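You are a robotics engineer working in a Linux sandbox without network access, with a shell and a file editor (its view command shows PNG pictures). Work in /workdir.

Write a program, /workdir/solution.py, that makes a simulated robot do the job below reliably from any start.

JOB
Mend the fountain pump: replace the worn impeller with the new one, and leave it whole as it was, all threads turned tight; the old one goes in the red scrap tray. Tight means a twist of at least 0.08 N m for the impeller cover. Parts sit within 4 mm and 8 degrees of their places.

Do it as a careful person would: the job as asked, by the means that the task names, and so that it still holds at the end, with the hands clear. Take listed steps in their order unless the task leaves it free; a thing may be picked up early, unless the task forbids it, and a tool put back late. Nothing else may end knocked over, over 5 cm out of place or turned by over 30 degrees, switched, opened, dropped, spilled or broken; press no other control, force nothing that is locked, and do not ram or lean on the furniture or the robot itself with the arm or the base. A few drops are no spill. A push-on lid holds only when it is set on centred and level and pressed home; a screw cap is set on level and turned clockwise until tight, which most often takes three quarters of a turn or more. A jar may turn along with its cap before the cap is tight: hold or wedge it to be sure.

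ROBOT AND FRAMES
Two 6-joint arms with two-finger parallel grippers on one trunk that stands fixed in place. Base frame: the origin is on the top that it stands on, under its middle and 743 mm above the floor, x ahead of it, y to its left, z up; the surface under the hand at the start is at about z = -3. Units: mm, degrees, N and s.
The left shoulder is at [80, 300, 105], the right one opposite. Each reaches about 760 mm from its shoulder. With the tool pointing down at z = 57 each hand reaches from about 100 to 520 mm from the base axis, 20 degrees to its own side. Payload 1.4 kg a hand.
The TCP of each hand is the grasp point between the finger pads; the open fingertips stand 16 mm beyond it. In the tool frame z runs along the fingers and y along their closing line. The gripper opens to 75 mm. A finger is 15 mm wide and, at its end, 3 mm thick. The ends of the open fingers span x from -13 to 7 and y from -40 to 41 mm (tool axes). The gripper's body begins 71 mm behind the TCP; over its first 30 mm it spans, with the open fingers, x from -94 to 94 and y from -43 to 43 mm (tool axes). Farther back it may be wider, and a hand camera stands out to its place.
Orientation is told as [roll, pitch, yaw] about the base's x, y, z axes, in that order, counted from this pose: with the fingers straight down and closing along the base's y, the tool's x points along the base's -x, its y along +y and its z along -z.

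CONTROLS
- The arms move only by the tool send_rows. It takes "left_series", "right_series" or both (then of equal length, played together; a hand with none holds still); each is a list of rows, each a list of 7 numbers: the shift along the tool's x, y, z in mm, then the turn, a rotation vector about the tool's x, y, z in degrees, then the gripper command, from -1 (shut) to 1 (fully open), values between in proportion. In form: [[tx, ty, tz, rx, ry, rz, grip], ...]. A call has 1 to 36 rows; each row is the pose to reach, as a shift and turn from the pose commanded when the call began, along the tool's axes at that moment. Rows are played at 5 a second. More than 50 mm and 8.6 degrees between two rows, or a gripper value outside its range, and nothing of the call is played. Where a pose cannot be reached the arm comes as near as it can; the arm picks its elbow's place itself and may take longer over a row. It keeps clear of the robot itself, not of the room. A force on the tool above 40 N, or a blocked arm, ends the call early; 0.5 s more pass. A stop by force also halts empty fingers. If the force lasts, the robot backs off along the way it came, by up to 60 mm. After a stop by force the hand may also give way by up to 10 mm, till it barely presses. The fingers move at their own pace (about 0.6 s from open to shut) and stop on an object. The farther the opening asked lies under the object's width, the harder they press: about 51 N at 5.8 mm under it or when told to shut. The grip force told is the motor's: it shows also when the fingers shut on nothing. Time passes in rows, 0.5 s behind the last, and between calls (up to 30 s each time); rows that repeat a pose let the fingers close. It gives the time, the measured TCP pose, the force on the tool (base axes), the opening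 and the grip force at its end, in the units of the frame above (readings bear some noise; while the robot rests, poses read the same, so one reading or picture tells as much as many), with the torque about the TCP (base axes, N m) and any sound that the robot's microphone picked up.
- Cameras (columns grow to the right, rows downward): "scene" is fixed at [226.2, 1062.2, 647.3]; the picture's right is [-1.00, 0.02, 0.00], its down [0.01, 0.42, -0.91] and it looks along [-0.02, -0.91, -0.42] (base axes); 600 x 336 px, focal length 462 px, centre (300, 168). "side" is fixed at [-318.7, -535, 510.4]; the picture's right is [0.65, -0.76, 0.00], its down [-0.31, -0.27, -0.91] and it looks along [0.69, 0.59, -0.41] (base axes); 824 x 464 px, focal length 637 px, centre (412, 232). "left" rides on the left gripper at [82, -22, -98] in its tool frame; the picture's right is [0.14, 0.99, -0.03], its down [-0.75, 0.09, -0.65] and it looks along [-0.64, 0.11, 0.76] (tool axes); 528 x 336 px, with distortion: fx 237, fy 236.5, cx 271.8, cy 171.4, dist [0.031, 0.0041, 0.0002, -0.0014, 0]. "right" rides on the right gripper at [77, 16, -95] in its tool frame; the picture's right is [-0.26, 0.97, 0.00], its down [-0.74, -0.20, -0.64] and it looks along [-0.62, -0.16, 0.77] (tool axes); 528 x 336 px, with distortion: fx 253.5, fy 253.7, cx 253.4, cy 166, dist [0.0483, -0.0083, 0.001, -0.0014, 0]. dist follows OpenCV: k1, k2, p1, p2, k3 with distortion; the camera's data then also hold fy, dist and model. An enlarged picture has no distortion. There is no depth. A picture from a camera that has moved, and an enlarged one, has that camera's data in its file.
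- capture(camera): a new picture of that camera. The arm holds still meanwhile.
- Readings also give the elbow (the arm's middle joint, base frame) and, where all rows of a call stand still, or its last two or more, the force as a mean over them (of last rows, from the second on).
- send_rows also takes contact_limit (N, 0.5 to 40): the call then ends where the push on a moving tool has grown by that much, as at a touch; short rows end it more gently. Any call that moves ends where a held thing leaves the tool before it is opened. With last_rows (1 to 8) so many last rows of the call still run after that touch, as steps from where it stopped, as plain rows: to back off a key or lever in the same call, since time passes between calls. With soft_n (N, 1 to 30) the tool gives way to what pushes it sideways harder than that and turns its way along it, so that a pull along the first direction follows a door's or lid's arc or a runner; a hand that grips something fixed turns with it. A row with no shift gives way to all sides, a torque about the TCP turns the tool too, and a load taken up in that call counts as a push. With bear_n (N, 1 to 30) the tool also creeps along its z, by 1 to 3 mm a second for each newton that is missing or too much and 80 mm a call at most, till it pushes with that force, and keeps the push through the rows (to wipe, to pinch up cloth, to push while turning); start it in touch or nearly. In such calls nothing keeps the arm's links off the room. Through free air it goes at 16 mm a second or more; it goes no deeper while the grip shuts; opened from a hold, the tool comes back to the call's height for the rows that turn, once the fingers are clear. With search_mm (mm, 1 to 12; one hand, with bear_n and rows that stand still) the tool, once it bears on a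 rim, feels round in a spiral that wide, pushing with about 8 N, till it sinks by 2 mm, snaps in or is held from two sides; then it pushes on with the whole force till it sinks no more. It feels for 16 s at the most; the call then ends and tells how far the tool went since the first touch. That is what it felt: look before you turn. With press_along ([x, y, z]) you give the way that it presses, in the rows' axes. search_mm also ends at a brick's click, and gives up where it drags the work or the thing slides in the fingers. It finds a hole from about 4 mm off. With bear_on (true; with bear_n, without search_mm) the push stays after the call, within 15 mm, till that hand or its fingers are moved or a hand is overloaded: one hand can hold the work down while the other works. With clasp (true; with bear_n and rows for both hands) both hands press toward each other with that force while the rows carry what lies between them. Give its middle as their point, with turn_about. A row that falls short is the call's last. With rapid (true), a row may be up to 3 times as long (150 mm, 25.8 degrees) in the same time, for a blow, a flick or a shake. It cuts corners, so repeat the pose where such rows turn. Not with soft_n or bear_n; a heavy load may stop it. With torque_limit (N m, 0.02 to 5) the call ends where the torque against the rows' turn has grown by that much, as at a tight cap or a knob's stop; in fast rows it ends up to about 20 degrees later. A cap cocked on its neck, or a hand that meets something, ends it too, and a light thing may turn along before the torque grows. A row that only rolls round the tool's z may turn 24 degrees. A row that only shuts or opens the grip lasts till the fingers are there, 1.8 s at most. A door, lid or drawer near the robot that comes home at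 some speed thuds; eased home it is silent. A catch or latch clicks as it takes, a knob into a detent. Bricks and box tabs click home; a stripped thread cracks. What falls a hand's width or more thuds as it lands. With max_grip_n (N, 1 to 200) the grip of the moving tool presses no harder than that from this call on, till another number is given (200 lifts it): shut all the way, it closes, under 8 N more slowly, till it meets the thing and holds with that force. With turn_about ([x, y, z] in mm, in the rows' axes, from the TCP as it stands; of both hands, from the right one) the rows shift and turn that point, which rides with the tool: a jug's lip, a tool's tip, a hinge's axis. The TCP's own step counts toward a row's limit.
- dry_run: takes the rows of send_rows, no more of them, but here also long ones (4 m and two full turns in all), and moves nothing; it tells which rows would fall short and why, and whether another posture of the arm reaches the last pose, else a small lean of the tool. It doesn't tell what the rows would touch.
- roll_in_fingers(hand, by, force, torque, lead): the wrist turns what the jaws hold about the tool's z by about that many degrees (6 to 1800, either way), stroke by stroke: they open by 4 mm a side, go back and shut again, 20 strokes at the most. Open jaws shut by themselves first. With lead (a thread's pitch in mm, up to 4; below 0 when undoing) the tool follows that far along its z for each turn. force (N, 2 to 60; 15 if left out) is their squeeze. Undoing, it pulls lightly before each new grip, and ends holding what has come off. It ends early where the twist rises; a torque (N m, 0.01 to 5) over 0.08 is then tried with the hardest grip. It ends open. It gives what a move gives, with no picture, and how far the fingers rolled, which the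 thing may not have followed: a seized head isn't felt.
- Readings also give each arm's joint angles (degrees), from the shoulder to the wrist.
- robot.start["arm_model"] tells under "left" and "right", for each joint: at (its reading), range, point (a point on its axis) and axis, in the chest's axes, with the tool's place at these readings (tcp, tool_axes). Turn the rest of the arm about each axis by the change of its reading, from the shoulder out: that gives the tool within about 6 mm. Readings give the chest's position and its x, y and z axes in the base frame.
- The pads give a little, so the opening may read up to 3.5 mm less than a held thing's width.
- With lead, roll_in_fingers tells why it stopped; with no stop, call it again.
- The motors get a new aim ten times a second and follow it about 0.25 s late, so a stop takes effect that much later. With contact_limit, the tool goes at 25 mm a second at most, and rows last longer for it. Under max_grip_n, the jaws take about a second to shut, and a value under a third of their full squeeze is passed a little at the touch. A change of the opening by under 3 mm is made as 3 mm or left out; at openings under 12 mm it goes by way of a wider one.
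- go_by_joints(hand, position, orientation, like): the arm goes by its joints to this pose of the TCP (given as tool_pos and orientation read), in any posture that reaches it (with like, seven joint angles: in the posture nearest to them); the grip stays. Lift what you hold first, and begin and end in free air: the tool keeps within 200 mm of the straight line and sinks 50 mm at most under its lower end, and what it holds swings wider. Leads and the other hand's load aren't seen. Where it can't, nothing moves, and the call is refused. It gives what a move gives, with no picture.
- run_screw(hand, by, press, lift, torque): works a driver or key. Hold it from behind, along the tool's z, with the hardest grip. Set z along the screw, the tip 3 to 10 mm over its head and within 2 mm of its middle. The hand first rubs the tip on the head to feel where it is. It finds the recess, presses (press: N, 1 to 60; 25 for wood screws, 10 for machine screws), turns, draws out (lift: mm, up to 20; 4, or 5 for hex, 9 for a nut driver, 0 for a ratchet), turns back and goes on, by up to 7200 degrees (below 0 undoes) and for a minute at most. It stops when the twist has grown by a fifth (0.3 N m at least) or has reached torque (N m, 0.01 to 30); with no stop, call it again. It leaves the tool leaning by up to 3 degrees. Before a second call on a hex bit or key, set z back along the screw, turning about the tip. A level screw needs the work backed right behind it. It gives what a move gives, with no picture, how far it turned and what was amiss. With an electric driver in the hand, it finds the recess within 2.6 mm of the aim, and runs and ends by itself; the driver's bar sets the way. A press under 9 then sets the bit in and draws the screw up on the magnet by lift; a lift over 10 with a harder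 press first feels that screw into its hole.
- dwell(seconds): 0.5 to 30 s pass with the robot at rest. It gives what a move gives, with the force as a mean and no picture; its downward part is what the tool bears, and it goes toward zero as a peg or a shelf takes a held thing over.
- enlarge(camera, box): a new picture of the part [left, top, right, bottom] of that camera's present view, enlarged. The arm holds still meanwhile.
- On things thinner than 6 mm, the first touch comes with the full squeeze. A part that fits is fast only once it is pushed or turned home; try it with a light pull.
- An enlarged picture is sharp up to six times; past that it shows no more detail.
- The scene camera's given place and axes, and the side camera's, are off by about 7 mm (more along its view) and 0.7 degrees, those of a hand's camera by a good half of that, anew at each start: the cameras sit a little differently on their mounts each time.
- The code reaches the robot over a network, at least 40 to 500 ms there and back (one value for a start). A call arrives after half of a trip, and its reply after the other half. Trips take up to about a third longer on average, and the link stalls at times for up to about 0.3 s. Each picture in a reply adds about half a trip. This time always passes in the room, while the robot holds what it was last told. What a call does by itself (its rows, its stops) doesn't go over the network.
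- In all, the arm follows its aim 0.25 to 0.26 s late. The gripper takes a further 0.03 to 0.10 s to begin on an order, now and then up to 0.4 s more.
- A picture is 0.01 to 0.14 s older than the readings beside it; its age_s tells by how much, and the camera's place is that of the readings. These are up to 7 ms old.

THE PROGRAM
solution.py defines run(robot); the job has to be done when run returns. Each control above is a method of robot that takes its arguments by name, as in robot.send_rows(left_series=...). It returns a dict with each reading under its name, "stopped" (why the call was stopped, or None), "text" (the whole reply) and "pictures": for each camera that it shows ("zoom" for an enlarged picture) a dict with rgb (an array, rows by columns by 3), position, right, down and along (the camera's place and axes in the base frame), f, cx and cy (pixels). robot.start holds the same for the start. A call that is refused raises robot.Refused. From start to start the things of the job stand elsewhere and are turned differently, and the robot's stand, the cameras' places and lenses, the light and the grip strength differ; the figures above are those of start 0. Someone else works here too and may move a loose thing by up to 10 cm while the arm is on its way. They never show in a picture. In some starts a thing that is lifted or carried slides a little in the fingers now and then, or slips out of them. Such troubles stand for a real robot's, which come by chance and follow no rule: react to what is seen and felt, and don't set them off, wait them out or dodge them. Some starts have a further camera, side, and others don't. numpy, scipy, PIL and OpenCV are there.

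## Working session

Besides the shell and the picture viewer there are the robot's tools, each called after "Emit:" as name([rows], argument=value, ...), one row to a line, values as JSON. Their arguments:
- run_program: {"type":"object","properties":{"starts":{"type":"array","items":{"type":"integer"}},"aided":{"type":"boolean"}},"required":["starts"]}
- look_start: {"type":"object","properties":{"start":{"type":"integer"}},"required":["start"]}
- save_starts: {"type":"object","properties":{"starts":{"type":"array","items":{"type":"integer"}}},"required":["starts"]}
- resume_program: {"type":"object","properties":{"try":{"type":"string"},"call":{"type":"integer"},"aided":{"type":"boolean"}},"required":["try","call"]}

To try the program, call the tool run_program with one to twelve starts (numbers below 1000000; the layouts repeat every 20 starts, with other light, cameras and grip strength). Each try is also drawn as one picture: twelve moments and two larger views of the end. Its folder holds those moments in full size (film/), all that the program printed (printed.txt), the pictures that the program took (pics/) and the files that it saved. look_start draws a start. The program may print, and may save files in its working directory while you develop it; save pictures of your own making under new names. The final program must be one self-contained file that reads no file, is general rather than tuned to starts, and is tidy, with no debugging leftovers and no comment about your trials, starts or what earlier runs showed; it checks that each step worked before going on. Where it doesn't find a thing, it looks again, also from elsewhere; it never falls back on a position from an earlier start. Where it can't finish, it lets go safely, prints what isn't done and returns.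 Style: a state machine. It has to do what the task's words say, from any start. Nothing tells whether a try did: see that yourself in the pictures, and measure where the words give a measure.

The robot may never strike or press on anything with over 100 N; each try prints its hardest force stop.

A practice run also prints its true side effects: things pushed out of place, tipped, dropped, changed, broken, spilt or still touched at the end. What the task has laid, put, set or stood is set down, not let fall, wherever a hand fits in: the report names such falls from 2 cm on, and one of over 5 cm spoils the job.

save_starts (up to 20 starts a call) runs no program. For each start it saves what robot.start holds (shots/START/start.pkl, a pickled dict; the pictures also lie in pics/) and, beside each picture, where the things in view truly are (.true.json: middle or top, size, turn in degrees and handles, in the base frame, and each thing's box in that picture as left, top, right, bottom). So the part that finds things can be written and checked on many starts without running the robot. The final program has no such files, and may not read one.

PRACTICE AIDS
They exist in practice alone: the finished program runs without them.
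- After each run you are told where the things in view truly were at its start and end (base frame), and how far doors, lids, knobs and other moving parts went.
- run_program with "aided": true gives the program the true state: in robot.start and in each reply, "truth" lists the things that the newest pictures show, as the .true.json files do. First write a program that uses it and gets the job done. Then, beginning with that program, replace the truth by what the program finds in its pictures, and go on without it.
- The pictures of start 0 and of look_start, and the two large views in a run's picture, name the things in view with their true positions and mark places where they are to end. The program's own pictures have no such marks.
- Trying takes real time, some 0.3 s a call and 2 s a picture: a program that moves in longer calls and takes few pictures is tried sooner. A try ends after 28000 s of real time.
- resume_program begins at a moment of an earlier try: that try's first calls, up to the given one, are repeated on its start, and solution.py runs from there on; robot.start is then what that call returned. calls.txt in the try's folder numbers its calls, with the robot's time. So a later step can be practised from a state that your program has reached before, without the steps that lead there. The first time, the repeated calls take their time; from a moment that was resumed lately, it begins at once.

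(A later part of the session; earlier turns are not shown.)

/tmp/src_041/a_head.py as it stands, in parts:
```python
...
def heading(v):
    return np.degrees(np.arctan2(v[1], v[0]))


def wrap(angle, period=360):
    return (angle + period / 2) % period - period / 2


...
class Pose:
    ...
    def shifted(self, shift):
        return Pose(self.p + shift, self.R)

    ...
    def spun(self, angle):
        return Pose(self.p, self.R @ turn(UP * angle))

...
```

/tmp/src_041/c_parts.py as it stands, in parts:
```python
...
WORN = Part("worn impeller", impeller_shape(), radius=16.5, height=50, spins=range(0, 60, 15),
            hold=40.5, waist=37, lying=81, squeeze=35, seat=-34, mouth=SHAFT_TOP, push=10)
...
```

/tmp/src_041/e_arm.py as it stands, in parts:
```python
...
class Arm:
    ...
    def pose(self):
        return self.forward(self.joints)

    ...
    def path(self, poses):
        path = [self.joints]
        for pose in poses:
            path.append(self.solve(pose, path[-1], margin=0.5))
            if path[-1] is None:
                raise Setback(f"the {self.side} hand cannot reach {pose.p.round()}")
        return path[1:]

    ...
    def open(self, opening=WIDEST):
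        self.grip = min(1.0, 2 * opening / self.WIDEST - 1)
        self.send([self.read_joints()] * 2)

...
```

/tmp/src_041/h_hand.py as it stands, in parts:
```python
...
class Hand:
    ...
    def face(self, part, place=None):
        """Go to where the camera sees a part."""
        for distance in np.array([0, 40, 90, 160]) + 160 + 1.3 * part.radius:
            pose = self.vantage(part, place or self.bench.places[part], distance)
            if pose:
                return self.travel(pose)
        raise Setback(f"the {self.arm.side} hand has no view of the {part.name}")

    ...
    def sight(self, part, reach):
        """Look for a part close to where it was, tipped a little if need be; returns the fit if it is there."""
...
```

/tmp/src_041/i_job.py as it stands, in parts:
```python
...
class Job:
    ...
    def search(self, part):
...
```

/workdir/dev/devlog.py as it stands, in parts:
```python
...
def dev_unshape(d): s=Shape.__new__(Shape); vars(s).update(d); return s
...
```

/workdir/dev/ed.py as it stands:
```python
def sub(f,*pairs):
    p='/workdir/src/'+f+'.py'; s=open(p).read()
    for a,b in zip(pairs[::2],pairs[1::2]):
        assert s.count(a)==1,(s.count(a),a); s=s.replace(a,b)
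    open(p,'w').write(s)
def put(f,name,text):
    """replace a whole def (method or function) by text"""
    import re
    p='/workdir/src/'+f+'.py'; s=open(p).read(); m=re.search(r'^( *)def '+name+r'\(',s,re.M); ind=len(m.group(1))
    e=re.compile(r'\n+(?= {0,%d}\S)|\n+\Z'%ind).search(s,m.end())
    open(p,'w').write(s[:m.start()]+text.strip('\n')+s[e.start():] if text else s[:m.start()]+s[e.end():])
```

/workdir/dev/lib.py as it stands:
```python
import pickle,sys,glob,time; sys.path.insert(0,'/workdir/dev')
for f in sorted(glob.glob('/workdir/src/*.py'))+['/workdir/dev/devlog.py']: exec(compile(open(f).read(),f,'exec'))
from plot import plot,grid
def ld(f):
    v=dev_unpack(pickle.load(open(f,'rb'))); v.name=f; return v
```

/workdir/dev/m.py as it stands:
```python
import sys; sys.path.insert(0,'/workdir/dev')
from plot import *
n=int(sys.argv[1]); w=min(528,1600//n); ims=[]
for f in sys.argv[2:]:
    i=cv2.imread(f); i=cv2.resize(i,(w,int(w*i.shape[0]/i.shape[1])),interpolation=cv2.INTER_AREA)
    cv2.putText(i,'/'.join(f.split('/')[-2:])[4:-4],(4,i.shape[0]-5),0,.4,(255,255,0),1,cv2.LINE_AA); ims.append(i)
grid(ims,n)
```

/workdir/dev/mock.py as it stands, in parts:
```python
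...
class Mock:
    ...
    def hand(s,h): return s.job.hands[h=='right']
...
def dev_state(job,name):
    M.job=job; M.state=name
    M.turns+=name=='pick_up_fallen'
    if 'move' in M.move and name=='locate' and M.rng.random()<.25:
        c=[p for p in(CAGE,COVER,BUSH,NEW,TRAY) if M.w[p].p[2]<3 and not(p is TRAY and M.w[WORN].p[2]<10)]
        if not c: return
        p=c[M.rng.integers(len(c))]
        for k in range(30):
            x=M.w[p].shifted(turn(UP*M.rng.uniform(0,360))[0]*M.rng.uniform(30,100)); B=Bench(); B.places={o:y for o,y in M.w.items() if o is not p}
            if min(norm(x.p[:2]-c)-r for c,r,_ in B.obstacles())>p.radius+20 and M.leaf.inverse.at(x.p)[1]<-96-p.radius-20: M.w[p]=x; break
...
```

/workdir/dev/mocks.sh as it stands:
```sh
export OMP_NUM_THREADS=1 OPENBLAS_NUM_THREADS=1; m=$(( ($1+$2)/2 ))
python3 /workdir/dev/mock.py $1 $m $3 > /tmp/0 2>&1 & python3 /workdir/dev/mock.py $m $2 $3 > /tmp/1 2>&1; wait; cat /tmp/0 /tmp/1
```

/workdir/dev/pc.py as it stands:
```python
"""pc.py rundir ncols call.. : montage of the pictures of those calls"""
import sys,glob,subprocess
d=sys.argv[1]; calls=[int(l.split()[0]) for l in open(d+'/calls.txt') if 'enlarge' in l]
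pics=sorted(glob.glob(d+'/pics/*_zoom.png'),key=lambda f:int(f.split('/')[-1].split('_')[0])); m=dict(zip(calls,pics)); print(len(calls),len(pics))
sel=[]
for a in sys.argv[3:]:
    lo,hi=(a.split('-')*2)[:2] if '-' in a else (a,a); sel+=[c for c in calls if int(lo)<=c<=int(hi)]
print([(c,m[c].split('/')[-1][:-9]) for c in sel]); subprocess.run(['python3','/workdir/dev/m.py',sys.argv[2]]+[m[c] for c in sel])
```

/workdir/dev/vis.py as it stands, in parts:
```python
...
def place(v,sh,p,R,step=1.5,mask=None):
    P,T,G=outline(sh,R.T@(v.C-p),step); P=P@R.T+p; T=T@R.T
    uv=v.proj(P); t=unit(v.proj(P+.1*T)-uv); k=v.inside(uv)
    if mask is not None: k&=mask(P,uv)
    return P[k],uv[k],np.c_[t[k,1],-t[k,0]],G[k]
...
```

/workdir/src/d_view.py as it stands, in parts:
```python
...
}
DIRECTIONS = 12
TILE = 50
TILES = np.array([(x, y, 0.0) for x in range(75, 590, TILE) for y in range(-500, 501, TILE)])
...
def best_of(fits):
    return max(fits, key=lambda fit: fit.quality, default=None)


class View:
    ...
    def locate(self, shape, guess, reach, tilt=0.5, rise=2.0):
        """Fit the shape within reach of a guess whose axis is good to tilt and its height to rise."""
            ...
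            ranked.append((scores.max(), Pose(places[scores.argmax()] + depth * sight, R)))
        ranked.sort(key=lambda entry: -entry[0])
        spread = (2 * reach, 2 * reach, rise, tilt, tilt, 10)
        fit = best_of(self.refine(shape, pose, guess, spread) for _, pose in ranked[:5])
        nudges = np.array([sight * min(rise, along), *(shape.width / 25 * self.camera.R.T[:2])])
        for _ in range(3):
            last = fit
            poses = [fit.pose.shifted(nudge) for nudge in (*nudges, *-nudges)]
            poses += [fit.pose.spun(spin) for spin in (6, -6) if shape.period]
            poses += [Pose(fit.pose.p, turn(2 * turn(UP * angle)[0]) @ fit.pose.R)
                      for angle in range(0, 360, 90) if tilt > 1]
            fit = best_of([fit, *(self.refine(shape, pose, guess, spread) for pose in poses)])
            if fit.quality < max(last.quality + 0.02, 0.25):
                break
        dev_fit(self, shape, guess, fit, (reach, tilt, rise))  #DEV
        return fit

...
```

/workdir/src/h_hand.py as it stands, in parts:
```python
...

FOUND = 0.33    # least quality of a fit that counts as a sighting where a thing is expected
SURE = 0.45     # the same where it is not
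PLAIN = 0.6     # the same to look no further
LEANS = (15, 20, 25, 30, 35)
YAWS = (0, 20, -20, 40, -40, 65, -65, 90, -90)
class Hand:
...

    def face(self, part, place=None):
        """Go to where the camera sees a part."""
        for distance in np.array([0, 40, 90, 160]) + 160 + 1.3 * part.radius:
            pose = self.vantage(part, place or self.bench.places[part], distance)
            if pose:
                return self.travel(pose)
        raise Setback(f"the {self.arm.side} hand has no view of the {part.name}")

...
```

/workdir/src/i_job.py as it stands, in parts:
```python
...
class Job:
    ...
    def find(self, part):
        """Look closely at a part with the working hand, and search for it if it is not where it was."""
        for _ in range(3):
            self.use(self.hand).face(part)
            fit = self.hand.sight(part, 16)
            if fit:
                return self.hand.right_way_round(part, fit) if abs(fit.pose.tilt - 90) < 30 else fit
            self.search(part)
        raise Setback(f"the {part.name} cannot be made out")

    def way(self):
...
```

View /workdir/pics/m.png

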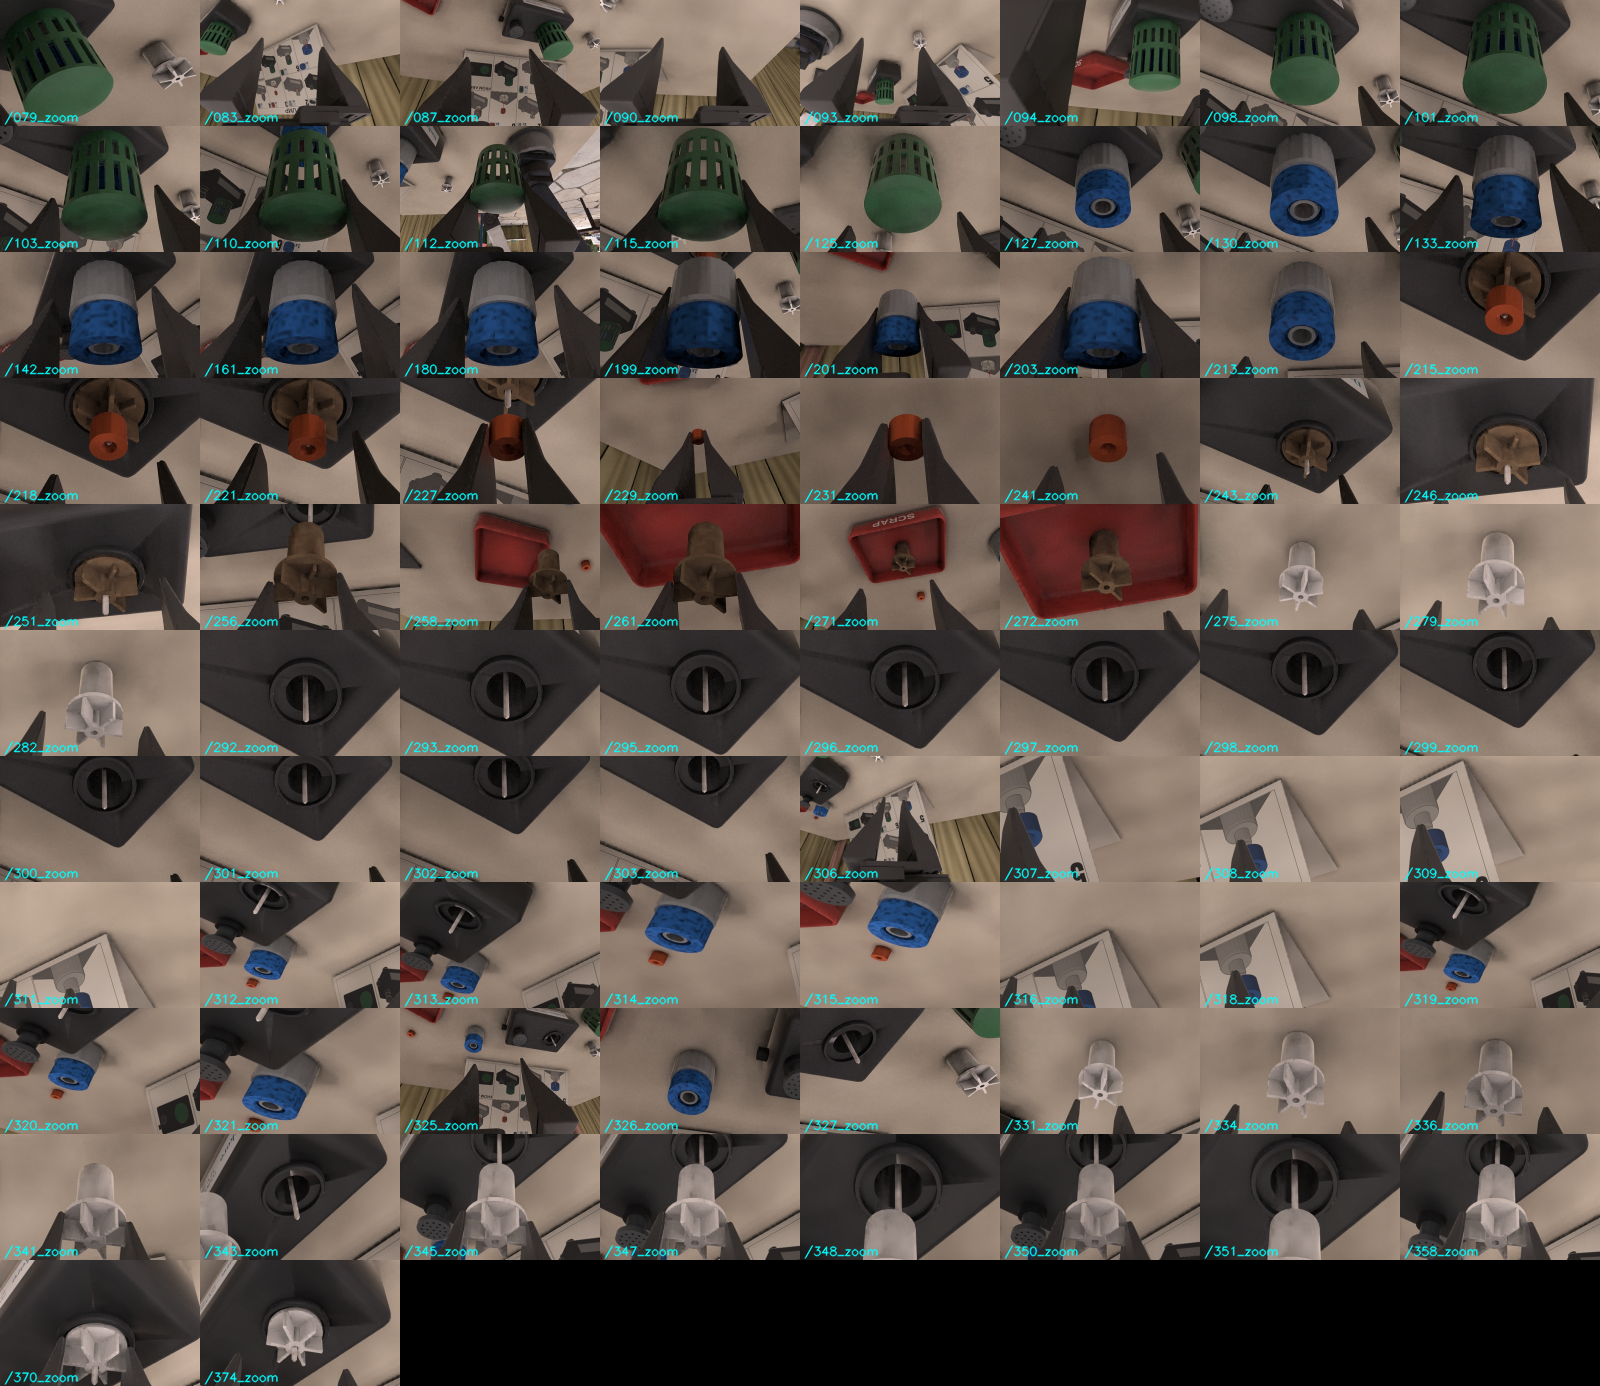

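```bash
cd /workdir; python3 dev/m.py 2 runs/042_start101/f215_75_worn.jpg runs/042_start101/f324_173_worn.jpg; cat dev/devlog.py | sed -n 1,200p | grep -n "def dev_unpack" -A14; grep -n "def dev_fit" -A16 dev/devlog.py
```

```text
29:def dev_unpack(d):
30-    v=View(d['rgb'],Pose(*d['cam']),d['f'],d['c'],[(dev_unshape(s),Pose(p,R)) for s,p,R in d['screens']]); v.d=d; return v
31-def dev_view(v,name):
32-    if not DEV.on: return
33-    _pk.dump(dev_pack(v),open(f'v{DEV.calls:03d}_{name}.pkl','wb')); cv2.imwrite(f'v{DEV.calls:03d}_{name}.jpg',v.rgb[...,::-1])
34-def dev_fit(v,shape,guess,fit,args):
35-    if not DEV.on: return
36-    DEV.n+=1; n=f'f{DEV.calls:03d}_{DEV.n}_{dev_name(shape)}'
37-    dev_log('   fit',n,'q',fit.quality,'at',fit.pose.p,'d',fit.pose.p-guess.p,'tilt',np.degrees(fit.pose.axis[:2]))
38-    _pk.dump(dict(dev_pack(v),shape=dict(vars(shape)),guess=(guess.p,guess.R),fit=(fit.pose.p,fit.pose.R),q=fit.quality,args=args),open(n+'.pkl','wb'))
39-    cv2.imwrite(n+'.jpg',dev_draw(v,[(shape,fit.pose)],txt=f'{n} q{fit.quality:.2f}'))
40-def dev_truth(*ks): dev_log('   TRUTH',[(k,t['centre'],t['tilt'],t['yaw']) for k,t in DEV.truth.items() if 'centre' in t and any(a in k for a in ks)])
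41-def dev_snap(hand,name):
42-    if not DEV.on: return
43-    c=hand.bench.seat(MOTOR); v=hand.eye.look(c.at([0,0,35]),50); n=f's{DEV.calls:03d}_{name}'
34:def dev_fit(v,shape,guess,fit,args):
35-    if not DEV.on: return
36-    DEV.n+=1; n=f'f{DEV.calls:03d}_{DEV.n}_{dev_name(shape)}'
37-    dev_log('   fit',n,'q',fit.quality,'at',fit.pose.p,'d',fit.pose.p-guess.p,'tilt',np.degrees(fit.pose.axis[:2]))
38-    _pk.dump(dict(dev_pack(v),shape=dict(vars(shape)),guess=(guess.p,guess.R),fit=(fit.pose.p,fit.pose.R),q=fit.quality,args=args),open(n+'.pkl','wb'))
39-    cv2.imwrite(n+'.jpg',dev_draw(v,[(shape,fit.pose)],txt=f'{n} q{fit.quality:.2f}'))
40-def dev_truth(*ks): dev_log('   TRUTH',[(k,t['centre'],t['tilt'],t['yaw']) for k,t in DEV.truth.items() if 'centre' in t and any(a in k for a in ks)])
41-def dev_snap(hand,name):
42-    if not DEV.on: return
43-    c=hand.bench.seat(MOTOR); v=hand.eye.look(c.at([0,0,35]),50); n=f's{DEV.calls:03d}_{name}'
44-    cv2.imwrite(n+'.jpg',dev_draw(v,[(hand.part.shape,hand.held),(WELL.shape,c)],txt=n))
45-def dev_state(job,name):
46-    if not DEV.on: return
47-    if DEV.calls>1250: job.setbacks=99
48-    dev_log('STATE',name,job.steps and job.part.name,'t',DEV.t,'cpu',round(_time.process_time())); P=lambda p:p and (p.p.tolist(),p.R.tolist())
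49-    d=dict(arm_model=job.link.readings['arm_model'],chest=job.link.readings['chest position'],calls=DEV.calls,state=name,steps=len(job.steps),steplist=[(a,p.name) for a,p in job.steps],surveyed=job.surveyed,hand=job.hands.index(job.hand),stack=[p.name for p in job.bench.stack],spins={k.name:v.tolist() for k,v in job.bench.spins.items()},takers=len(job.takers),places={k.name:P(v) for k,v in job.bench.places.items()},
50-      hands=[dict(cal=h.calibrated,part=h.part and h.part.name,grasp=P(h.grasp),mount=P(h.eye.mount),lens=(P(h.eye.lens.camera),float(h.eye.lens.focal),h.eye.lens.centre.tolist()),offsets=h.arm.offsets.tolist(),shift=h.arm.shift.tolist(),aim=h.arm.aim.tolist(),grip=float(h.arm.grip)) for h in job.hands])
```

View /workdir/pics/m.png

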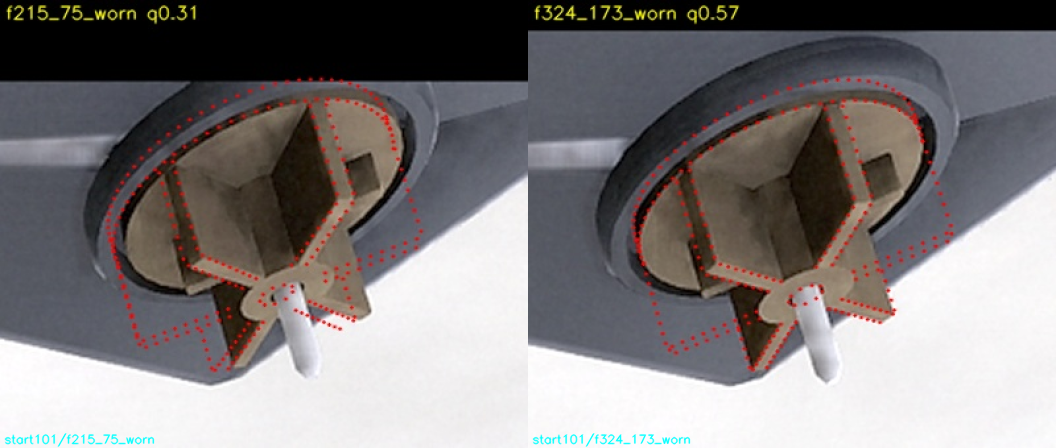

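```bash
cd /workdir; cat > dev/t_lock.py <<'EOF'
from lib import *
import re,collections
part=int(sys.argv[1]); rng=np.random.default_rng(part)
files=[]
for f in sorted(glob.glob('/workdir/runs/0[234][0-9]_start*/log.txt')):
    r=f.split('/')[3]
    if r[:3] not in('020','031','042'): continue
    st=None
    for l in open(f):
        m=re.search(r'STATE (\w+) (.*) t ',l)
        if m: st=m[1]; continue
        m=re.search(r'fit (f\d+_\d+_(\w+)) q ([\d.]+)',l)
        if m and st!='survey' and float(m[3])>.4 and m[2] in sys.argv[2:]: files.append((f[:-7]+m[1]+'.pkl',st,m[2]))
Q=collections.defaultdict(list)
for f,st,name in files[part::2]:
    v=ld(f); d=v.d; sh=dev_unshape(d['shape']); g=Pose(*d['guess'])
    for k in range(2):
        gg=g.shifted(rng.normal(0,[.8,.8,.4])).spun(rng.uniform(-5,5)); fit=v.locate(sh,gg,*d['args'])
        Q[st,name].append((round(fit.quality,2),round(d['q'],2),f.split('runs/')[1][:-4]))
for k,v in sorted(Q.items()):
    v.sort(); print(k,len(v),'drop>.12:',sum(b-a>.12 for a,b,_ in v),[(float(a),float(b),c) for a,b,c in v[:3]])
EOF
export OMP_NUM_THREADS=1 OPENBLAS_NUM_THREADS=1; cd dev; python3 - <<'EOF'
from lib import *
v=ld('/workdir/runs/042_start101/f215_75_worn.pkl'); d=v.d; g=Pose(*d['guess']); f=Pose(*d['fit']); print(d['args'])
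for G in (g,f):
  for a in ((16,.4,.5),(16,.4,1),(16,.4,2),(4,.4,.5),(4,.4,1),(4,1.5,1),(6,.4,2)):
    fit=v.locate(WORN.shape,G,*a); print(a,round(fit.quality,2),fit.pose.p.round(1))
EOF
(timeout 550 python3 t_lock.py 0 worn new shaft > /tmp/0 2>&1 & timeout 550 python3 t_lock.py 1 worn new shaft > /tmp/1 2>&1; wait); cat /tmp/0 /tmp/1
```

```text
(16, 0.4, 0.5)
(16, 0.4, 0.5) 0.31 [266.9 -62.   31.9]
(16, 0.4, 1) 0.31 [267.  -61.8  31.7]
(16, 0.4, 2) 0.61 [267.1 -58.8  30.4]
(4, 0.4, 0.5) 0.31 [266.9 -62.   31.9]
(4, 0.4, 1) 0.31 [267.  -61.8  31.7]
(4, 1.5, 1) 0.61 [267.  -59.   30.6]
(6, 0.4, 2) 0.61 [267.1 -58.8  30.4]
(16, 0.4, 0.5) 0.58 [266.7 -59.6  31. ]
(16, 0.4, 1) 0.61 [267.  -59.   30.6]
(16, 0.4, 2) 0.32 [267.8 -60.1  30.9]
(4, 0.4, 0.5) 0.58 [266.7 -59.6  31. ]
(4, 0.4, 1) 0.6 [267.  -59.   30.6]
(4, 1.5, 1) 0.6 [267.  -58.9  30.6]
(6, 0.4, 2) 0.32 [267.8 -60.2  30.9]
('check_scrapped', 'worn') 34 drop>.12: 0 [(0.53, 0.53, '031_start96/f237_77_worn'), (0.53, 0.53, '031_start96/f237_77_worn'), (0.55, 0.55, '020_start52/f236_99_worn')]
('check_seated', 'new') 16 drop>.12: 0 [(0.7, 0.7, '031_start99/f297_96_new'), (0.7, 0.7, '042_start101/f405_193_new'), (0.7, 0.7, '042_start101/f405_193_new')]
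('grip', 'new') 50 drop>.12: 0 [(0.6, 0.6, '031_start95/f244_78_new'), (0.6, 0.6, '031_start95/f244_78_new'), (0.61, 0.61, '020_start52/f241_101_new')]
('grip', 'worn') 54 drop>.12: 0 [(0.51, 0.5, '020_start44/f196_78_worn'), (0.51, 0.5, '020_start44/f196_78_worn'), (0.51, 0.51, '031_start85/f198_68_worn')]
('lift', 'new') 34 drop>.12: 0 [(0.58, 0.58, '031_start95/f251_80_new'), (0.58, 0.58, '031_start95/f251_80_new'), (0.59, 0.59, '020_start42/f241_92_new')]
('lift', 'worn') 36 drop>.12: 0 [(0.51, 0.51, '020_start49/f191_72_worn'), (0.51, 0.51, '020_start49/f191_72_worn'), (0.52, 0.52, '020_start52/f223_95_worn')]
('locate', 'new') 18 drop>.12: 0 [(0.62, 0.62, '020_start43/f206_74_new'), (0.62, 0.62, '020_start43/f206_74_new'), (0.65, 0.65, '020_start41/f245_86_new')]
('locate', 'worn') 22 drop>.12: 0 [(0.49, 0.5, '020_start50/f186_72_worn'), (0.5, 0.5, '020_start50/f186_72_worn'), (0.52, 0.53, '031_start97/f195_67_worn')]
('pick_up_fallen', 'new') 6 drop>.12: 0 [(0.6, 0.6, '031_start85/f277_118_new'), (0.6, 0.6, '031_start85/f277_118_new'), (0.62, 0.63, '031_start85/f261_114_new')]
('press_home', 'new') 34 drop>.12: 0 [(0.57, 0.57, '020_start52/f280_110_new'), (0.57, 0.57, '020_start52/f280_110_new'), (0.59, 0.58, '031_start88/f284_88_new')]
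('put_on', 'new') 200 drop>.12: 0 [(0.37, 0.43, '031_start99/f363_118_new'), (0.42, 0.43, '020_start52/f350_134_new'), (0.42, 0.43, '020_start52/f350_134_new')]
('put_on', 'shaft') 84 drop>.12: 1 [(0.44, 0.56, '020_start43/f222_80_shaft'), (0.46, 0.51, '020_start56/f232_85_shaft'), (0.47, 0.48, '020_start41/f261_92_shaft')]
('scrap', 'worn') 18 drop>.12: 0 [(0.52, 0.52, '020_start43/f193_71_worn'), (0.53, 0.52, '020_start43/f193_71_worn'), (0.53, 0.53, '020_start50/f207_77_worn')]
('check_scrapped', 'worn') 16 drop>.12: 0 [(0.57, 0.57, '020_start56/f210_80_worn'), (0.57, 0.57, '020_start56/f210_80_worn'), (0.58, 0.58, '020_start41/f242_85_worn')]
('check_seated', 'new') 34 drop>.12: 0 [(0.65, 0.65, '020_start41/f292_97_new'), (0.65, 0.65, '020_start41/f292_97_new'), (0.66, 0.66, '031_start95/f289_89_new')]
('grip', 'new') 50 drop>.12: 0 [(0.59, 0.59, '031_start95/f246_79_new'), (0.59, 0.59, '031_start95/f246_79_new'), (0.62, 0.62, '020_start44/f228_87_new')]
('grip', 'worn') 54 drop>.12: 2 [(0.32, 0.54, '020_start53/f195_69_worn'), (0.35, 0.54, '031_start97/f198_68_worn'), (0.44, 0.44, '020_start52/f218_94_worn')]
('lift', 'new') 16 drop>.12: 0 [(0.59, 0.59, '020_start47/f218_77_new'), (0.59, 0.59, '020_start47/f218_77_new'), (0.61, 0.62, '042_start101/f365_184_new')]
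('lift', 'worn') 20 drop>.12: 0 [(0.53, 0.53, '042_start119/f221_80_worn'), (0.53, 0.53, '042_start119/f221_80_worn'), (0.55, 0.55, '020_start41/f227_81_worn')]
('locate', 'new') 36 drop>.12: 0 [(0.58, 0.58, '020_start52/f238_100_new'), (0.59, 0.58, '020_start52/f238_100_new'), (0.6, 0.6, '020_start42/f230_89_new')]
('locate', 'worn') 36 drop>.12: 0 [(0.49, 0.52, '020_start42/f195_81_worn'), (0.5, 0.52, '020_start42/f195_81_worn'), (0.5, 0.56, '020_start44/f193_77_worn')]
('pick_up_fallen', 'new') 6 drop>.12: 0 [(0.59, 0.6, '031_start85/f277_117_new'), (0.6, 0.6, '031_start85/f277_117_new'), (0.64, 0.65, '031_start85/f259_113_new')]
('press_home', 'new') 16 drop>.12: 0 [(0.58, 0.58, '020_start44/f268_95_new'), (0.58, 0.58, '020_start44/f268_95_new'), (0.59, 0.59, '020_start49/f255_87_new')]
('put_on', 'new') 224 drop>.12: 0 [(0.4, 0.41, '031_start96/f352_115_new'), (0.41, 0.41, '031_start96/f352_115_new'), (0.44, 0.44, '020_start43/f313_105_new')]
('put_on', 'shaft') 62 drop>.12: 0 [(0.43, 0.51, '042_start101/f372_188_shaft'), (0.44, 0.45, '020_start53/f240_85_shaft'), (0.45, 0.45, '020_start53/f240_85_shaft')]
('scrap', 'worn') 36 drop>.12: 0 [(0.5, 0.5, '031_start85/f217_78_worn'), (0.5, 0.5, '031_start85/f217_78_worn'), (0.51, 0.5, '031_start90/f212_76_worn')]
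```

```bash
cd /workdir/dev; export OMP_NUM_THREADS=1 OPENBLAS_NUM_THREADS=1; cat > /tmp/t2.py <<'EOF'
import sys; sys.path.insert(0,'/workdir/dev')
from lib import *
rng=np.random.default_rng(1)
for n in ('042_start101/f215_75_worn','020_start53/f195_69_worn','031_start97/f198_68_worn'):
    v=ld(f'/workdir/runs/{n}.pkl'); d=v.d; g=Pose(*d['guess']); a=d['args']; R=[]
    for k in range(40):
        gg=g.shifted(rng.normal(0,[.8,.8,.4])).spun(rng.uniform(-5,5)); fit=v.locate(WORN.shape,gg,*a)
        if fit.quality<.45: R.append([fit.quality]+[v.locate(WORN.shape,fit.pose,*b).quality for b in ((4,a[1],a[2]),(4,a[1],1),(4,a[1],2),(4,1.5,1))])
    print(n,a,len(R)); R and print(np.array(R).round(2).T)
EOF
python3 /tmp/t2.py
```

```text
042_start101/f215_75_worn (16, 0.4, 0.5) 4
[[0.31 0.31 0.31 0.31]
 [0.58 0.32 0.31 0.58]
 [0.61 0.6  0.61 0.61]
 [0.61 0.61 0.32 0.32]
 [0.61 0.6  0.61 0.61]]
020_start53/f195_69_worn (6, 0.4, 0.5) 8
[[0.32 0.32 0.32 0.32 0.32 0.32 0.32 0.32]
 [0.32 0.55 0.54 0.32 0.55 0.32 0.32 0.54]
 [0.55 0.54 0.54 0.54 0.32 0.54 0.33 0.54]
 [0.55 0.54 0.55 0.55 0.55 0.55 0.55 0.55]
 [0.55 0.55 0.54 0.55 0.32 0.55 0.54 0.55]]
031_start97/f198_68_worn (6, 0.4, 0.5) 18
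[[0.33 0.33 0.33 0.35 0.33 0.35 0.35 0.35 0.35 0.33 0.33 0.33 0.34 0.44 0.33 0.34 0.34 0.32]
 [0.34 0.54 0.54 0.35 0.54 0.35 0.35 0.35 0.35 0.54 0.33 0.33 0.35 0.54 0.35 0.35 0.35 0.33]
 [0.35 0.35 0.35 0.35 0.35 0.35 0.35 0.35 0.35 0.35 0.35 0.35 0.35 0.56 0.35 0.35 0.35 0.34]
 [0.35 0.56 0.56 0.35 0.56 0.35 0.35 0.35 0.35 0.56 0.35 0.35 0.35 0.56 0.35 0.35 0.35 0.56]
 [0.56 0.56 0.56 0.56 0.56 0.35 0.36 0.35 0.35 0.56 0.56 0.56 0.56 0.56 0.35 0.56 0.56 0.56]]
```

```bash
cd /workdir; cat > /tmp/e1.py <<'EOF'
from ed import *
sub('d_view', '''            poses += [fit.pose.spun(spin) for spin in (6, -6) if shape.period]
''', '''            if FAINT < fit.quality < SURE:
                poses += [fit.pose.shifted(np.array(steps) @ nudges) for steps in product((1, -1), (2, 0, -2), (2, -2))]
            poses += [fit.pose.spun(spin) for spin in (6, -6) if shape.period]
''', 'max(last.quality + 0.02, 0.25)', 'max(last.quality + 0.02, FAINT)',
'''DIRECTIONS = 12
''', '''FAINT = 0.25    # least quality of a fit that is worth improving
FOUND = 0.33    # the same that counts as a sighting where a thing is expected
SURE = 0.45     # the same where it is not
PLAIN = 0.6     # the same to look no further
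DIRECTIONS = 12
''')
sub('h_hand', '''FOUND = 0.33    # least quality of a fit that counts as a sighting where a thing is expected
SURE = 0.45     # the same where it is not
PLAIN = 0.6     # the same to look no further
''', '')
EOF
PYTHONPATH=dev python3 /tmp/e1.py; export OMP_NUM_THREADS=1 OPENBLAS_NUM_THREADS=1; python3 /tmp/t2.py
```

```text
042_start101/f215_75_worn (16, 0.4, 0.5) 4
[[0.31 0.31 0.31 0.31]
 [0.58 0.32 0.31 0.58]
 [0.61 0.6  0.61 0.61]
 [0.61 0.61 0.32 0.32]
 [0.61 0.6  0.61 0.61]]
020_start53/f195_69_worn (6, 0.4, 0.5) 8
[[0.32 0.32 0.32 0.32 0.32 0.32 0.32 0.32]
 [0.32 0.55 0.54 0.32 0.55 0.32 0.32 0.54]
 [0.55 0.54 0.54 0.54 0.32 0.54 0.33 0.54]
 [0.55 0.54 0.55 0.55 0.55 0.55 0.55 0.55]
 [0.55 0.55 0.54 0.55 0.32 0.55 0.54 0.55]]
031_start97/f198_68_worn (6, 0.4, 0.5) 18
[[0.33 0.33 0.33 0.35 0.33 0.35 0.35 0.35 0.35 0.33 0.33 0.33 0.34 0.44 0.33 0.34 0.34 0.32]
 [0.34 0.54 0.54 0.35 0.54 0.35 0.35 0.35 0.35 0.54 0.33 0.33 0.35 0.54 0.35 0.35 0.35 0.33]
 [0.35 0.35 0.35 0.35 0.35 0.35 0.35 0.35 0.35 0.35 0.35 0.35 0.35 0.56 0.35 0.35 0.35 0.34]
 [0.35 0.56 0.56 0.35 0.56 0.35 0.35 0.35 0.35 0.56 0.35 0.35 0.35 0.56 0.35 0.35 0.35 0.56]
 [0.56 0.56 0.56 0.56 0.56 0.35 0.36 0.35 0.35 0.56 0.56 0.56 0.56 0.56 0.35 0.56 0.56 0.56]]
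```

```bash
cd /workdir/dev; export OMP_NUM_THREADS=1 OPENBLAS_NUM_THREADS=1; cat > /tmp/t3.py <<'EOF'
import sys; sys.path.insert(0,'/workdir/dev')
from lib import *
rng=np.random.default_rng(1)
for n in ('042_start101/f215_75_worn','020_start53/f195_69_worn','031_start97/f198_68_worn'):
    v=ld(f'/workdir/runs/{n}.pkl'); d=v.d; g=Pose(*d['guess']); a=d['args']; R=[]
    for k in range(25):
        gg=g.shifted(rng.normal(0,[.8,.8,.4])).spun(rng.uniform(-5,5)); R.append(v.locate(WORN.shape,gg,*a))
    b=best_of(R); print(n,'best-guess',(b.pose.p-g.p).round(1),'bad',sum(f.quality<.45 for f in R))
    for f in [f for f in R if f.quality<.45][:4]: print('  ',round(f.quality,2),((f.pose.p-b.pose.p)@v.camera.R).round(1),(f.pose.p-b.pose.p).round(1),round(wrap(heading(f.pose.R[:,0])-heading(b.pose.R[:,0]),60),1))
EOF
python3 /tmp/t3.py
```

```text
042_start101/f215_75_worn best-guess [ 0.5  1.3 -1.3] bad 3
   0.31 [-1.8  1.2 -2. ] [ 0.  -2.7  1.1] -4.5
   0.31 [-2.  2. -4.] [-1.  -4.3  2.2] 4.2
   0.31 [-1.8  1.3 -2.3] [-0.1 -2.9  1.2] -4.5
020_start53/f195_69_worn best-guess [-0.4  0.6 -0.9] bad 6
   0.32 [-0.   0.1 -0.7] [ 0.2 -0.5  0.5] 6.6
   0.32 [ 0.   0.2 -1.1] [ 0.2 -0.7  0.8] 6.6
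   0.32 [ 0.   0.2 -0.9] [ 0.2 -0.6  0.6] 6.6
   0.32 [ 0.   0.2 -1. ] [ 0.2 -0.7  0.7] 6.6
031_start97/f198_68_worn best-guess [ 0.2  0.3 -1.2] bad 14
   0.34 [-1.  -0.  -2.8] [ 1.9 -1.8  1.3] 3.9
   0.35 [-1.   0.1 -3.2] [ 2.1 -2.1  1.6] 3.8
   0.34 [-1.  -0.1 -2.6] [ 1.8 -1.7  1.1] 4.0
   0.33 [-0.9 -0.1 -2.5] [ 1.8 -1.7  1.1] 4.0
```

```bash
cd /workdir; cat > /tmp/e1.py <<'EOF'
from ed import *
sub('d_view', '''            if FAINT < fit.quality < SURE:
                poses += [fit.pose.shifted(np.array(steps) @ nudges) for steps in product((1, -1), (2, 0, -2), (2, -2))]
            poses += [fit.pose.spun(spin) for spin in (6, -6) if shape.period]
''', '''            depths = (0, 3, -3) if FAINT < fit.quality < SURE else (0,)
            poses += [fit.pose.spun(spin).shifted(depth * sight)
                      for spin, depth in product((6, -6), depths) if shape.period]
''')
EOF
PYTHONPATH=dev python3 /tmp/e1.py; export OMP_NUM_THREADS=1 OPENBLAS_NUM_THREADS=1; python3 /tmp/t3.py
python3 - <<'EOF'
import glob,re,collections,numpy as np
Q=collections.defaultdict(list)
for f in sorted(glob.glob('runs/0[234][0-9]_start*/log.txt')):
    r=f.split('/')[1]
    if r[:3] not in('020','025','027','031','032','042'): continue
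    st=None
    for l in open(f):
        m=re.search(r'STATE (\w+) (.*) t ',l)
        if m: st=m[1]; continue
        w=l.replace('[',' ').replace(']',' ').split()
        if len(w)>12 and w[1]=='fit' and float(w[4])>.45 and st in('locate','grip','put_on'):
            n=w[2].split('_')[-1]; z=float(w[8])
            if abs(z-{'worn':32,'new':32,'bush':82,'shaft':66,'cover':66,'cage':66}.get(n,999))<4: Q[n,st].append([float(x) for x in w[10:13]])
for k,v in sorted(Q.items()): print(k,len(v),np.mean(v,0).round(2),np.std(v,0).round(2))
EOF
```

```text
042_start101/f215_75_worn best-guess [ 0.5  1.3 -1.3] bad 3
   0.31 [-1.8  1.2 -2. ] [ 0.  -2.7  1.1] -4.5
   0.36 [-1.   1.7 -2.9] [-0.9 -2.8  1.9] -0.2
   0.31 [-1.8  1.3 -2.3] [-0.1 -2.9  1.2] -4.5
020_start53/f195_69_worn best-guess [-0.4  0.6 -0.9] bad 0
031_start97/f198_68_worn best-guess [ 0.1  0.4 -1.3] bad 1
   0.37 [-0.4  0.8 -2.8] [ 1.2 -1.6  2.1] -0.2
('bush', 'grip') 108 [-0.07 -0.11  0.07] [0.36 0.38 0.18]
('bush', 'locate') 54 [ 0.35 -0.24  0.12] [0.63 0.69 0.15]
('bush', 'put_on') 91 [ 0.27 -0.25  0.2 ] [0.77 0.65 0.25]
('cage', 'grip') 122 [-0.09 -0.06  0.09] [0.37 0.36 0.18]
('cage', 'locate') 87 [ 0.21  0.62 -0.49] [1.76 2.16 2.04]
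('cover', 'grip') 122 [-0.19 -0.12  0.37] [0.42 0.5  0.24]
('cover', 'locate') 78 [ 0.4   0.18 -0.64] [0.77 0.86 3.33]
('cover', 'put_on') 58 [ 0.58 -0.11  0.71] [1.18 1.15 0.77]
('new', 'put_on') 217 [-0.02  0.23 -0.13] [0.83 0.77 0.35]
('shaft', 'put_on') 136 [ 0.01 -0.17  0.43] [2.17 1.24 0.23]
('worn', 'grip') 94 [-0.36  0.43 -0.4 ] [0.59 0.7  0.33]
('worn', 'locate') 48 [ 0.42 -0.32 -0.33] [1.45 1.1  0.16]
```

```bash
cd /workdir; cat > /tmp/e1.py <<'EOF'
from ed import *
sub('h_hand', '''    def face(self, part, place=None):
        """Go to where the camera sees a part."""
        for distance in np.array([0, 40, 90, 160]) + 160 + 1.3 * part.radius:
''', '''    def face(self, part, place=None, distances=(160, 200, 250, 320)):
        """Go to where the camera sees a part, from the first of the distances that has such a place."""
        for distance in np.array(distances) + 1.3 * part.radius:
''')
sub('i_job', '''            fit = self.hand.sight(part, 16)
            if fit:
''', '''            fit = self.hand.sight(part, 16)
            if not fit:
                self.hand.face(part, distances=(225, 180, 320, 250, 200, 160))
                fit = self.hand.sight(part, 16)
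            if fit:
''', '''"""Look closely at a part with the working hand, and search for it if it is not where it was."""''',
'''"""Look closely at a part with the working hand, twice if need be, and search for it if it is not there."""''')
EOF
PYTHONPATH=dev python3 /tmp/e1.py; diff -r src /tmp/src_041; sh dev/mocks.sh 20 40 "move drop" | cut -c1-330
```

```text
diff -r src/d_view.py /tmp/src_041/d_view.py
9,12d8
< FAINT = 0.25    # least quality of a fit that is worth improving
< FOUND = 0.33    # the same that counts as a sighting where a thing is expected
< SURE = 0.45     # the same where it is not
< PLAIN = 0.6     # the same to look no further
207,209c203
<             depths = (0, 3, -3) if FAINT < fit.quality < SURE else (0,)
<             poses += [fit.pose.spun(spin).shifted(depth * sight)
<                       for spin, depth in product((6, -6), depths) if shape.period]
---
>             poses += [fit.pose.spun(spin) for spin in (6, -6) if shape.period]
213c207
<             if fit.quality < max(last.quality + 0.02, FAINT):
---
>             if fit.quality < max(last.quality + 0.02, 0.25):
diff -r src/h_hand.py /tmp/src_041/h_hand.py
2a3,5
> FOUND = 0.33    # least quality of a fit that counts as a sighting where a thing is expected
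> SURE = 0.45     # the same where it is not
> PLAIN = 0.6     # the same to look no further
113,115c116,118
<     def face(self, part, place=None, distances=(160, 200, 250, 320)):
<         """Go to where the camera sees a part, from the first of the distances that has such a place."""
<         for distance in np.array(distances) + 1.3 * part.radius:
---
>     def face(self, part, place=None):
>         """Go to where the camera sees a part."""
>         for distance in np.array([0, 40, 90, 160]) + 160 + 1.3 * part.radius:
diff -r src/i_job.py /tmp/src_041/i_job.py
118c118
<         """Look closely at a part with the working hand, twice if need be, and search for it if it is not there."""
---
>         """Look closely at a part with the working hand, and search for it if it is not where it was."""
122,124d121
<             if not fit:
<                 self.hand.face(part, distances=(225, 180, 320, 250, 200, 160))
<                 fit = self.hand.sight(part, 16)
20 ok 553 2276 28s -3 put_aside leaf 55 put_aside y 545  spin 0 0 0 73 [' cage [223. 361.  29.] 90 60'] 1 
21 ok 473 2150 24s 15 grip leaf 15 grip y 443  spin -0 0 0 -0 [] 0 
22 ok 499 2087 24s 13 survey leaf 53 tighten y 419  spin -0 -0 0 0 [] 0 
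23 ok 514 2262 28s 0 lift leaf 37 put_aside y 431  spin 0 0 80 -0 [] 0 put_on: the left hand cannot reach [290.  31. 132.]
24 ok 505 2127 24s 15 survey leaf 69 lift y 464  spin 0 -0 0 0 [] 0 
25 ok 498 2096 26s 15 survey leaf 91 grip y 407  spin -0 -0 -0 0 [] 0 
26 ok 541 2418 30s 12 lift leaf 19 put_on y 491  spin -0 0 74 -20 ['cover [ 365. -244.    0.] 0 0', ' bush [241.  40.   0.] 0 0'] 0 
27 ok 454 1931 23s 16 survey leaf 119 grip y 467  spin -0 0 0 -0 [] 0 
28 FAIL 693 3472 65s 3 pick_up_fallen leaf 70 put_on y 511  spin -0 19 2 42 ['eller [ 348. -177.    0.] 0 0', ' bush [172. -64.   8.] 90 -19'] 12 
29 ok 565 2378 38s 15 grip leaf 52 pick_up_fallen y 623  spin 0 115 0 -0 ['eller [203. 198.   0.] 0 0', ' bush [223. 449.   8.] 90 132'] 1 
30 ok 514 2223 28s 1 grip leaf 45 grip y 522  spin -0 -0 0 -0 [] 0 
31 ok 618 2606 34s 3 put_aside leaf 97 grip y 543  spin 0 -0 100 114 ['cover [269. 324.  24.] 90 -68', ' cage [141.   2.  29.] 90 76'] 2 
32 ok 606 2589 44s 6 pick_up_fallen leaf 72 grip y 574  spin 0 -16 0 0 [' bush [320. 212.   8.] 90 9'] 2 scrap: the left hand cannot reach [ 363. -143.   90.]
33 ok 502 2171 24s 13 survey leaf 52 grip y 532  spin -13 -0 0 -37 [] 0 
34 ok 589 2612 36s 7 pick_up_fallen leaf 84 pick_up_fallen y 553  spin 0 -0 0 0 ['eller [ 236. -230.   50.] 180 99', 'eller [134. 146.  50.] 180 49'] 3 
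35 ok 620 2709 35s 0 pick_up_fallen leaf 141 put_aside y 499  spin -0 0 32 0 ['eller [206. -39.  11.] 81 -64'] 2 
36 ok 586 2543 31s 7 pick_up_fallen leaf 52 put_aside y 489  spin 0 -0 -35 93 ['eller [ 243. -220.   11.] 81 28', ' cage [206.  67.   0.] 0 0'] 1 
37 ok 579 2513 35s 9 put_aside leaf 32 grip y 445  spin 0 0 -0 0 [] 0 put_on: the left hand cannot reach [247.  79. 169.]
38 ok 552 2370 39s 2 put_aside leaf 124 grip y 534  spin -0 0 -0 -0 ['cover [164.  -8.  24.] 90 -140'] 1 
39 ok 519 2338 29s 12 grip leaf 17 put_aside y 460  spin -0 -0 0 -0 [] 0 
```

```bash
cd /workdir; python3 dev/pc.py runs/041_start113 6 66-100 470-520 | cut -c1-600
```

```text
133 133
[(68, '086'), (73, '091'), (75, '094'), (77, '096'), (86, '106'), (88, '108'), (91, '112'), (96, '117'), (471, '515'), (474, '518'), (476, '520'), (483, '527'), (485, '529'), (487, '531'), (489, '533'), (490, '534'), (492, '536'), (493, '537'), (497, '541'), (511, '556'), (515, '560')]
```

View /workdir/pics/m.png

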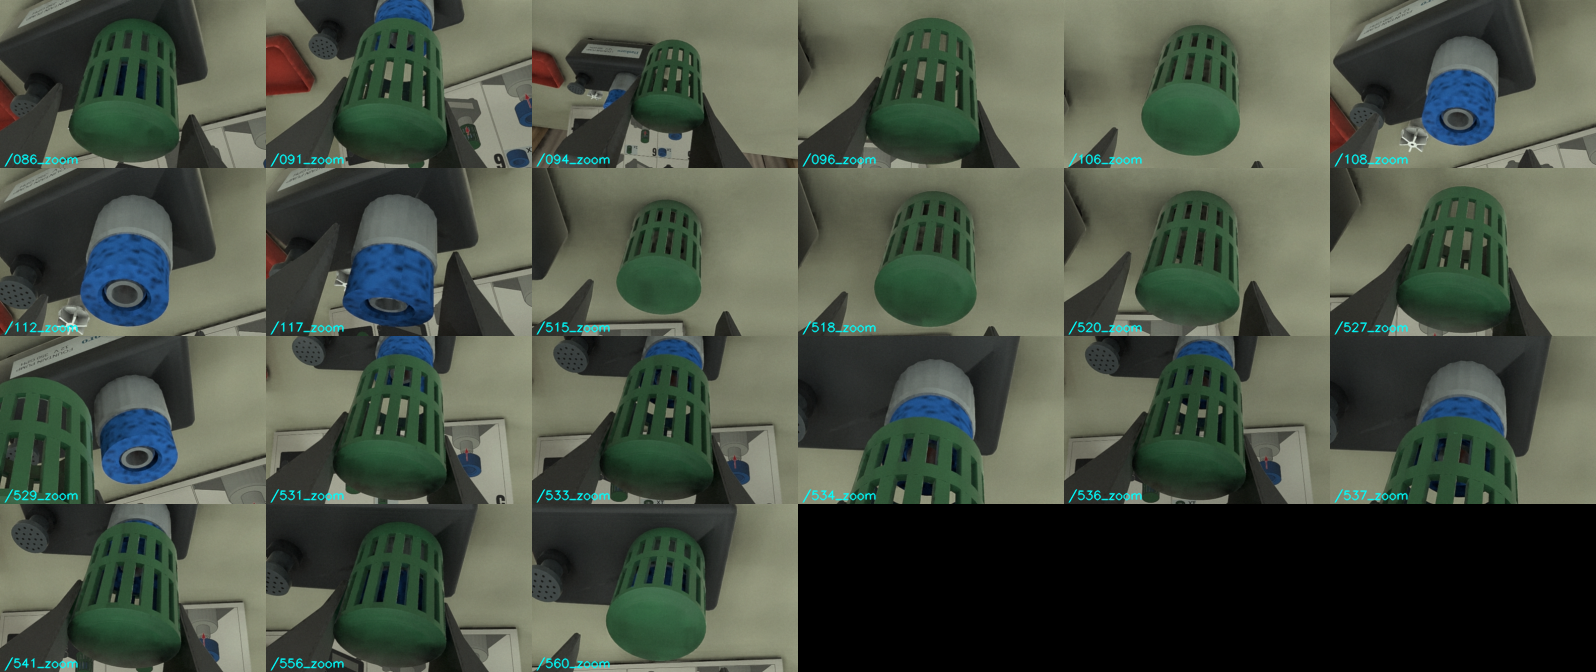

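```bash
cd /workdir/dev; export OMP_NUM_THREADS=1 OPENBLAS_NUM_THREADS=1; sed "s/    M.turns+=name=='pick_up_fallen'/    M.turns+=name=='pick_up_fallen'\n    if name=='pick_up_fallen': x=M.w[job.part]; sys.stderr.write(f'{job.hand.arm.side} {x.p.round()} {x.tilt:.0f} {heading(x.axis):.0f} -> {job.plan[1]} {[s.tolist()[:2] for s in job.hand.spots(job.part)]} {len(job.takers)}\\\\n'); M.turns==1 and sys.stderr.write(str({p.shape.name:x.p.round().tolist() for p,x in M.w.items()})+'\\\\n')/" mock.py > mock2.py; python3 mock2.py 28 29 move drop | cut -c1-200; rm mock2.py
```

```text
28 FAIL 693 3472 69s 3 pick_up_fallen leaf 70 put_on y 511  spin -0 19 2 42 ['eller [ 348. -177.    0.] 0 0', ' bush [172. -64.   8.] 90 -19'] 12 left [172. -64.   8.] 90 -19 -> [250. 140.   0.] [[250.0, 140.0], [300.0, 140.0], [300.0, 400.0], [350.0, 140.0], [250.0, 420.0], [260.0, 370.0]] 0
{'pump': [297.0, 3.0, 66.0], 'shaft': [297.0, 3.0, 66.0], 'worn': [294.0, -299.0, 4.0], 'bush': [172.0, -64.0, 8.0], 'cover': [150.0, 60.0, 0.0], 'cage': [343.0, 239.0, 0.0], 'new': [297.0, 3.0, 32.0], 'tray': [294.0, -299.0, 0.0], 'leaflet': [506.0, -85.0, 2.0]}
left [250. 140.  13.] 180 140 -> [300. 400.   0.] [[300.0, 400.0], [250.0, 420.0], [350.0, 140.0], [260.0, 370.0], [350.0, 390.0], [160.0, -20.0]] 0
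left [300. 400.  13.] 180 122 -> [250. 140.   0.] [[250.0, 140.0], [300.0, 140.0], [350.0, 140.0], [160.0, -20.0], [260.0, 190.0], [260.0, 340.0]] 0
left [250. 140.  13.] 180 -20 -> [300. 400.   0.] [[300.0, 400.0], [250.0, 420.0], [350.0, 140.0], [260.0, 370.0], [350.0, 390.0], [160.0, -20.0]] 0
left [300. 400.  13.] 180 122 -> [250. 140.   0.] [[250.0, 140.0], [300.0, 140.0], [350.0, 140.0], [160.0, -20.0], [260.0, 190.0], [260.0, 340.0]] 0
left [250. 140.  13.] 180 -20 -> [300. 400.   0.] [[300.0, 400.0], [250.0, 420.0], [350.0, 140.0], [260.0, 370.0], [350.0, 390.0], [160.0, -20.0]] 0
left [300. 400.  13.] 180 122 -> [250. 140.   0.] [[250.0, 140.0], [300.0, 140.0], [350.0, 140.0], [160.0, -20.0], [260.0, 190.0], [260.0, 340.0]] 0
left [250. 140.  13.] 180 -20 -> [300. 400.   0.] [[300.0, 400.0], [250.0, 420.0], [350.0, 140.0], [260.0, 370.0], [350.0, 390.0], [160.0, -20.0]] 0
left [300. 400.  13.] 180 122 -> [250. 140.   0.] [[250.0, 140.0], [300.0, 140.0], [350.0, 140.0], [160.0, -20.0], [260.0, 190.0], [260.0, 340.0]] 0
left [250. 140.  13.] 180 -20 -> [300. 400.   0.] [[300.0, 400.0], [250.0, 420.0], [350.0, 140.0], [260.0, 370.0], [350.0, 390.0], [160.0, -20.0]] 0
left [300. 400.  13.] 180 122 -> [250. 140.   0.] [[250.0, 140.0], [300.0, 140.0], [350.0, 140.0], [160.0, -20.0], [260.0, 190.0], [260.0, 340.0]] 0
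left [250. 140.  13.] 180 -20 -> [300. 400.   0.] [[300.0, 400.0], [250.0, 420.0], [350.0, 140.0], [260.0, 370.0], [350.0, 390.0], [160.0, -20.0]] 0
```

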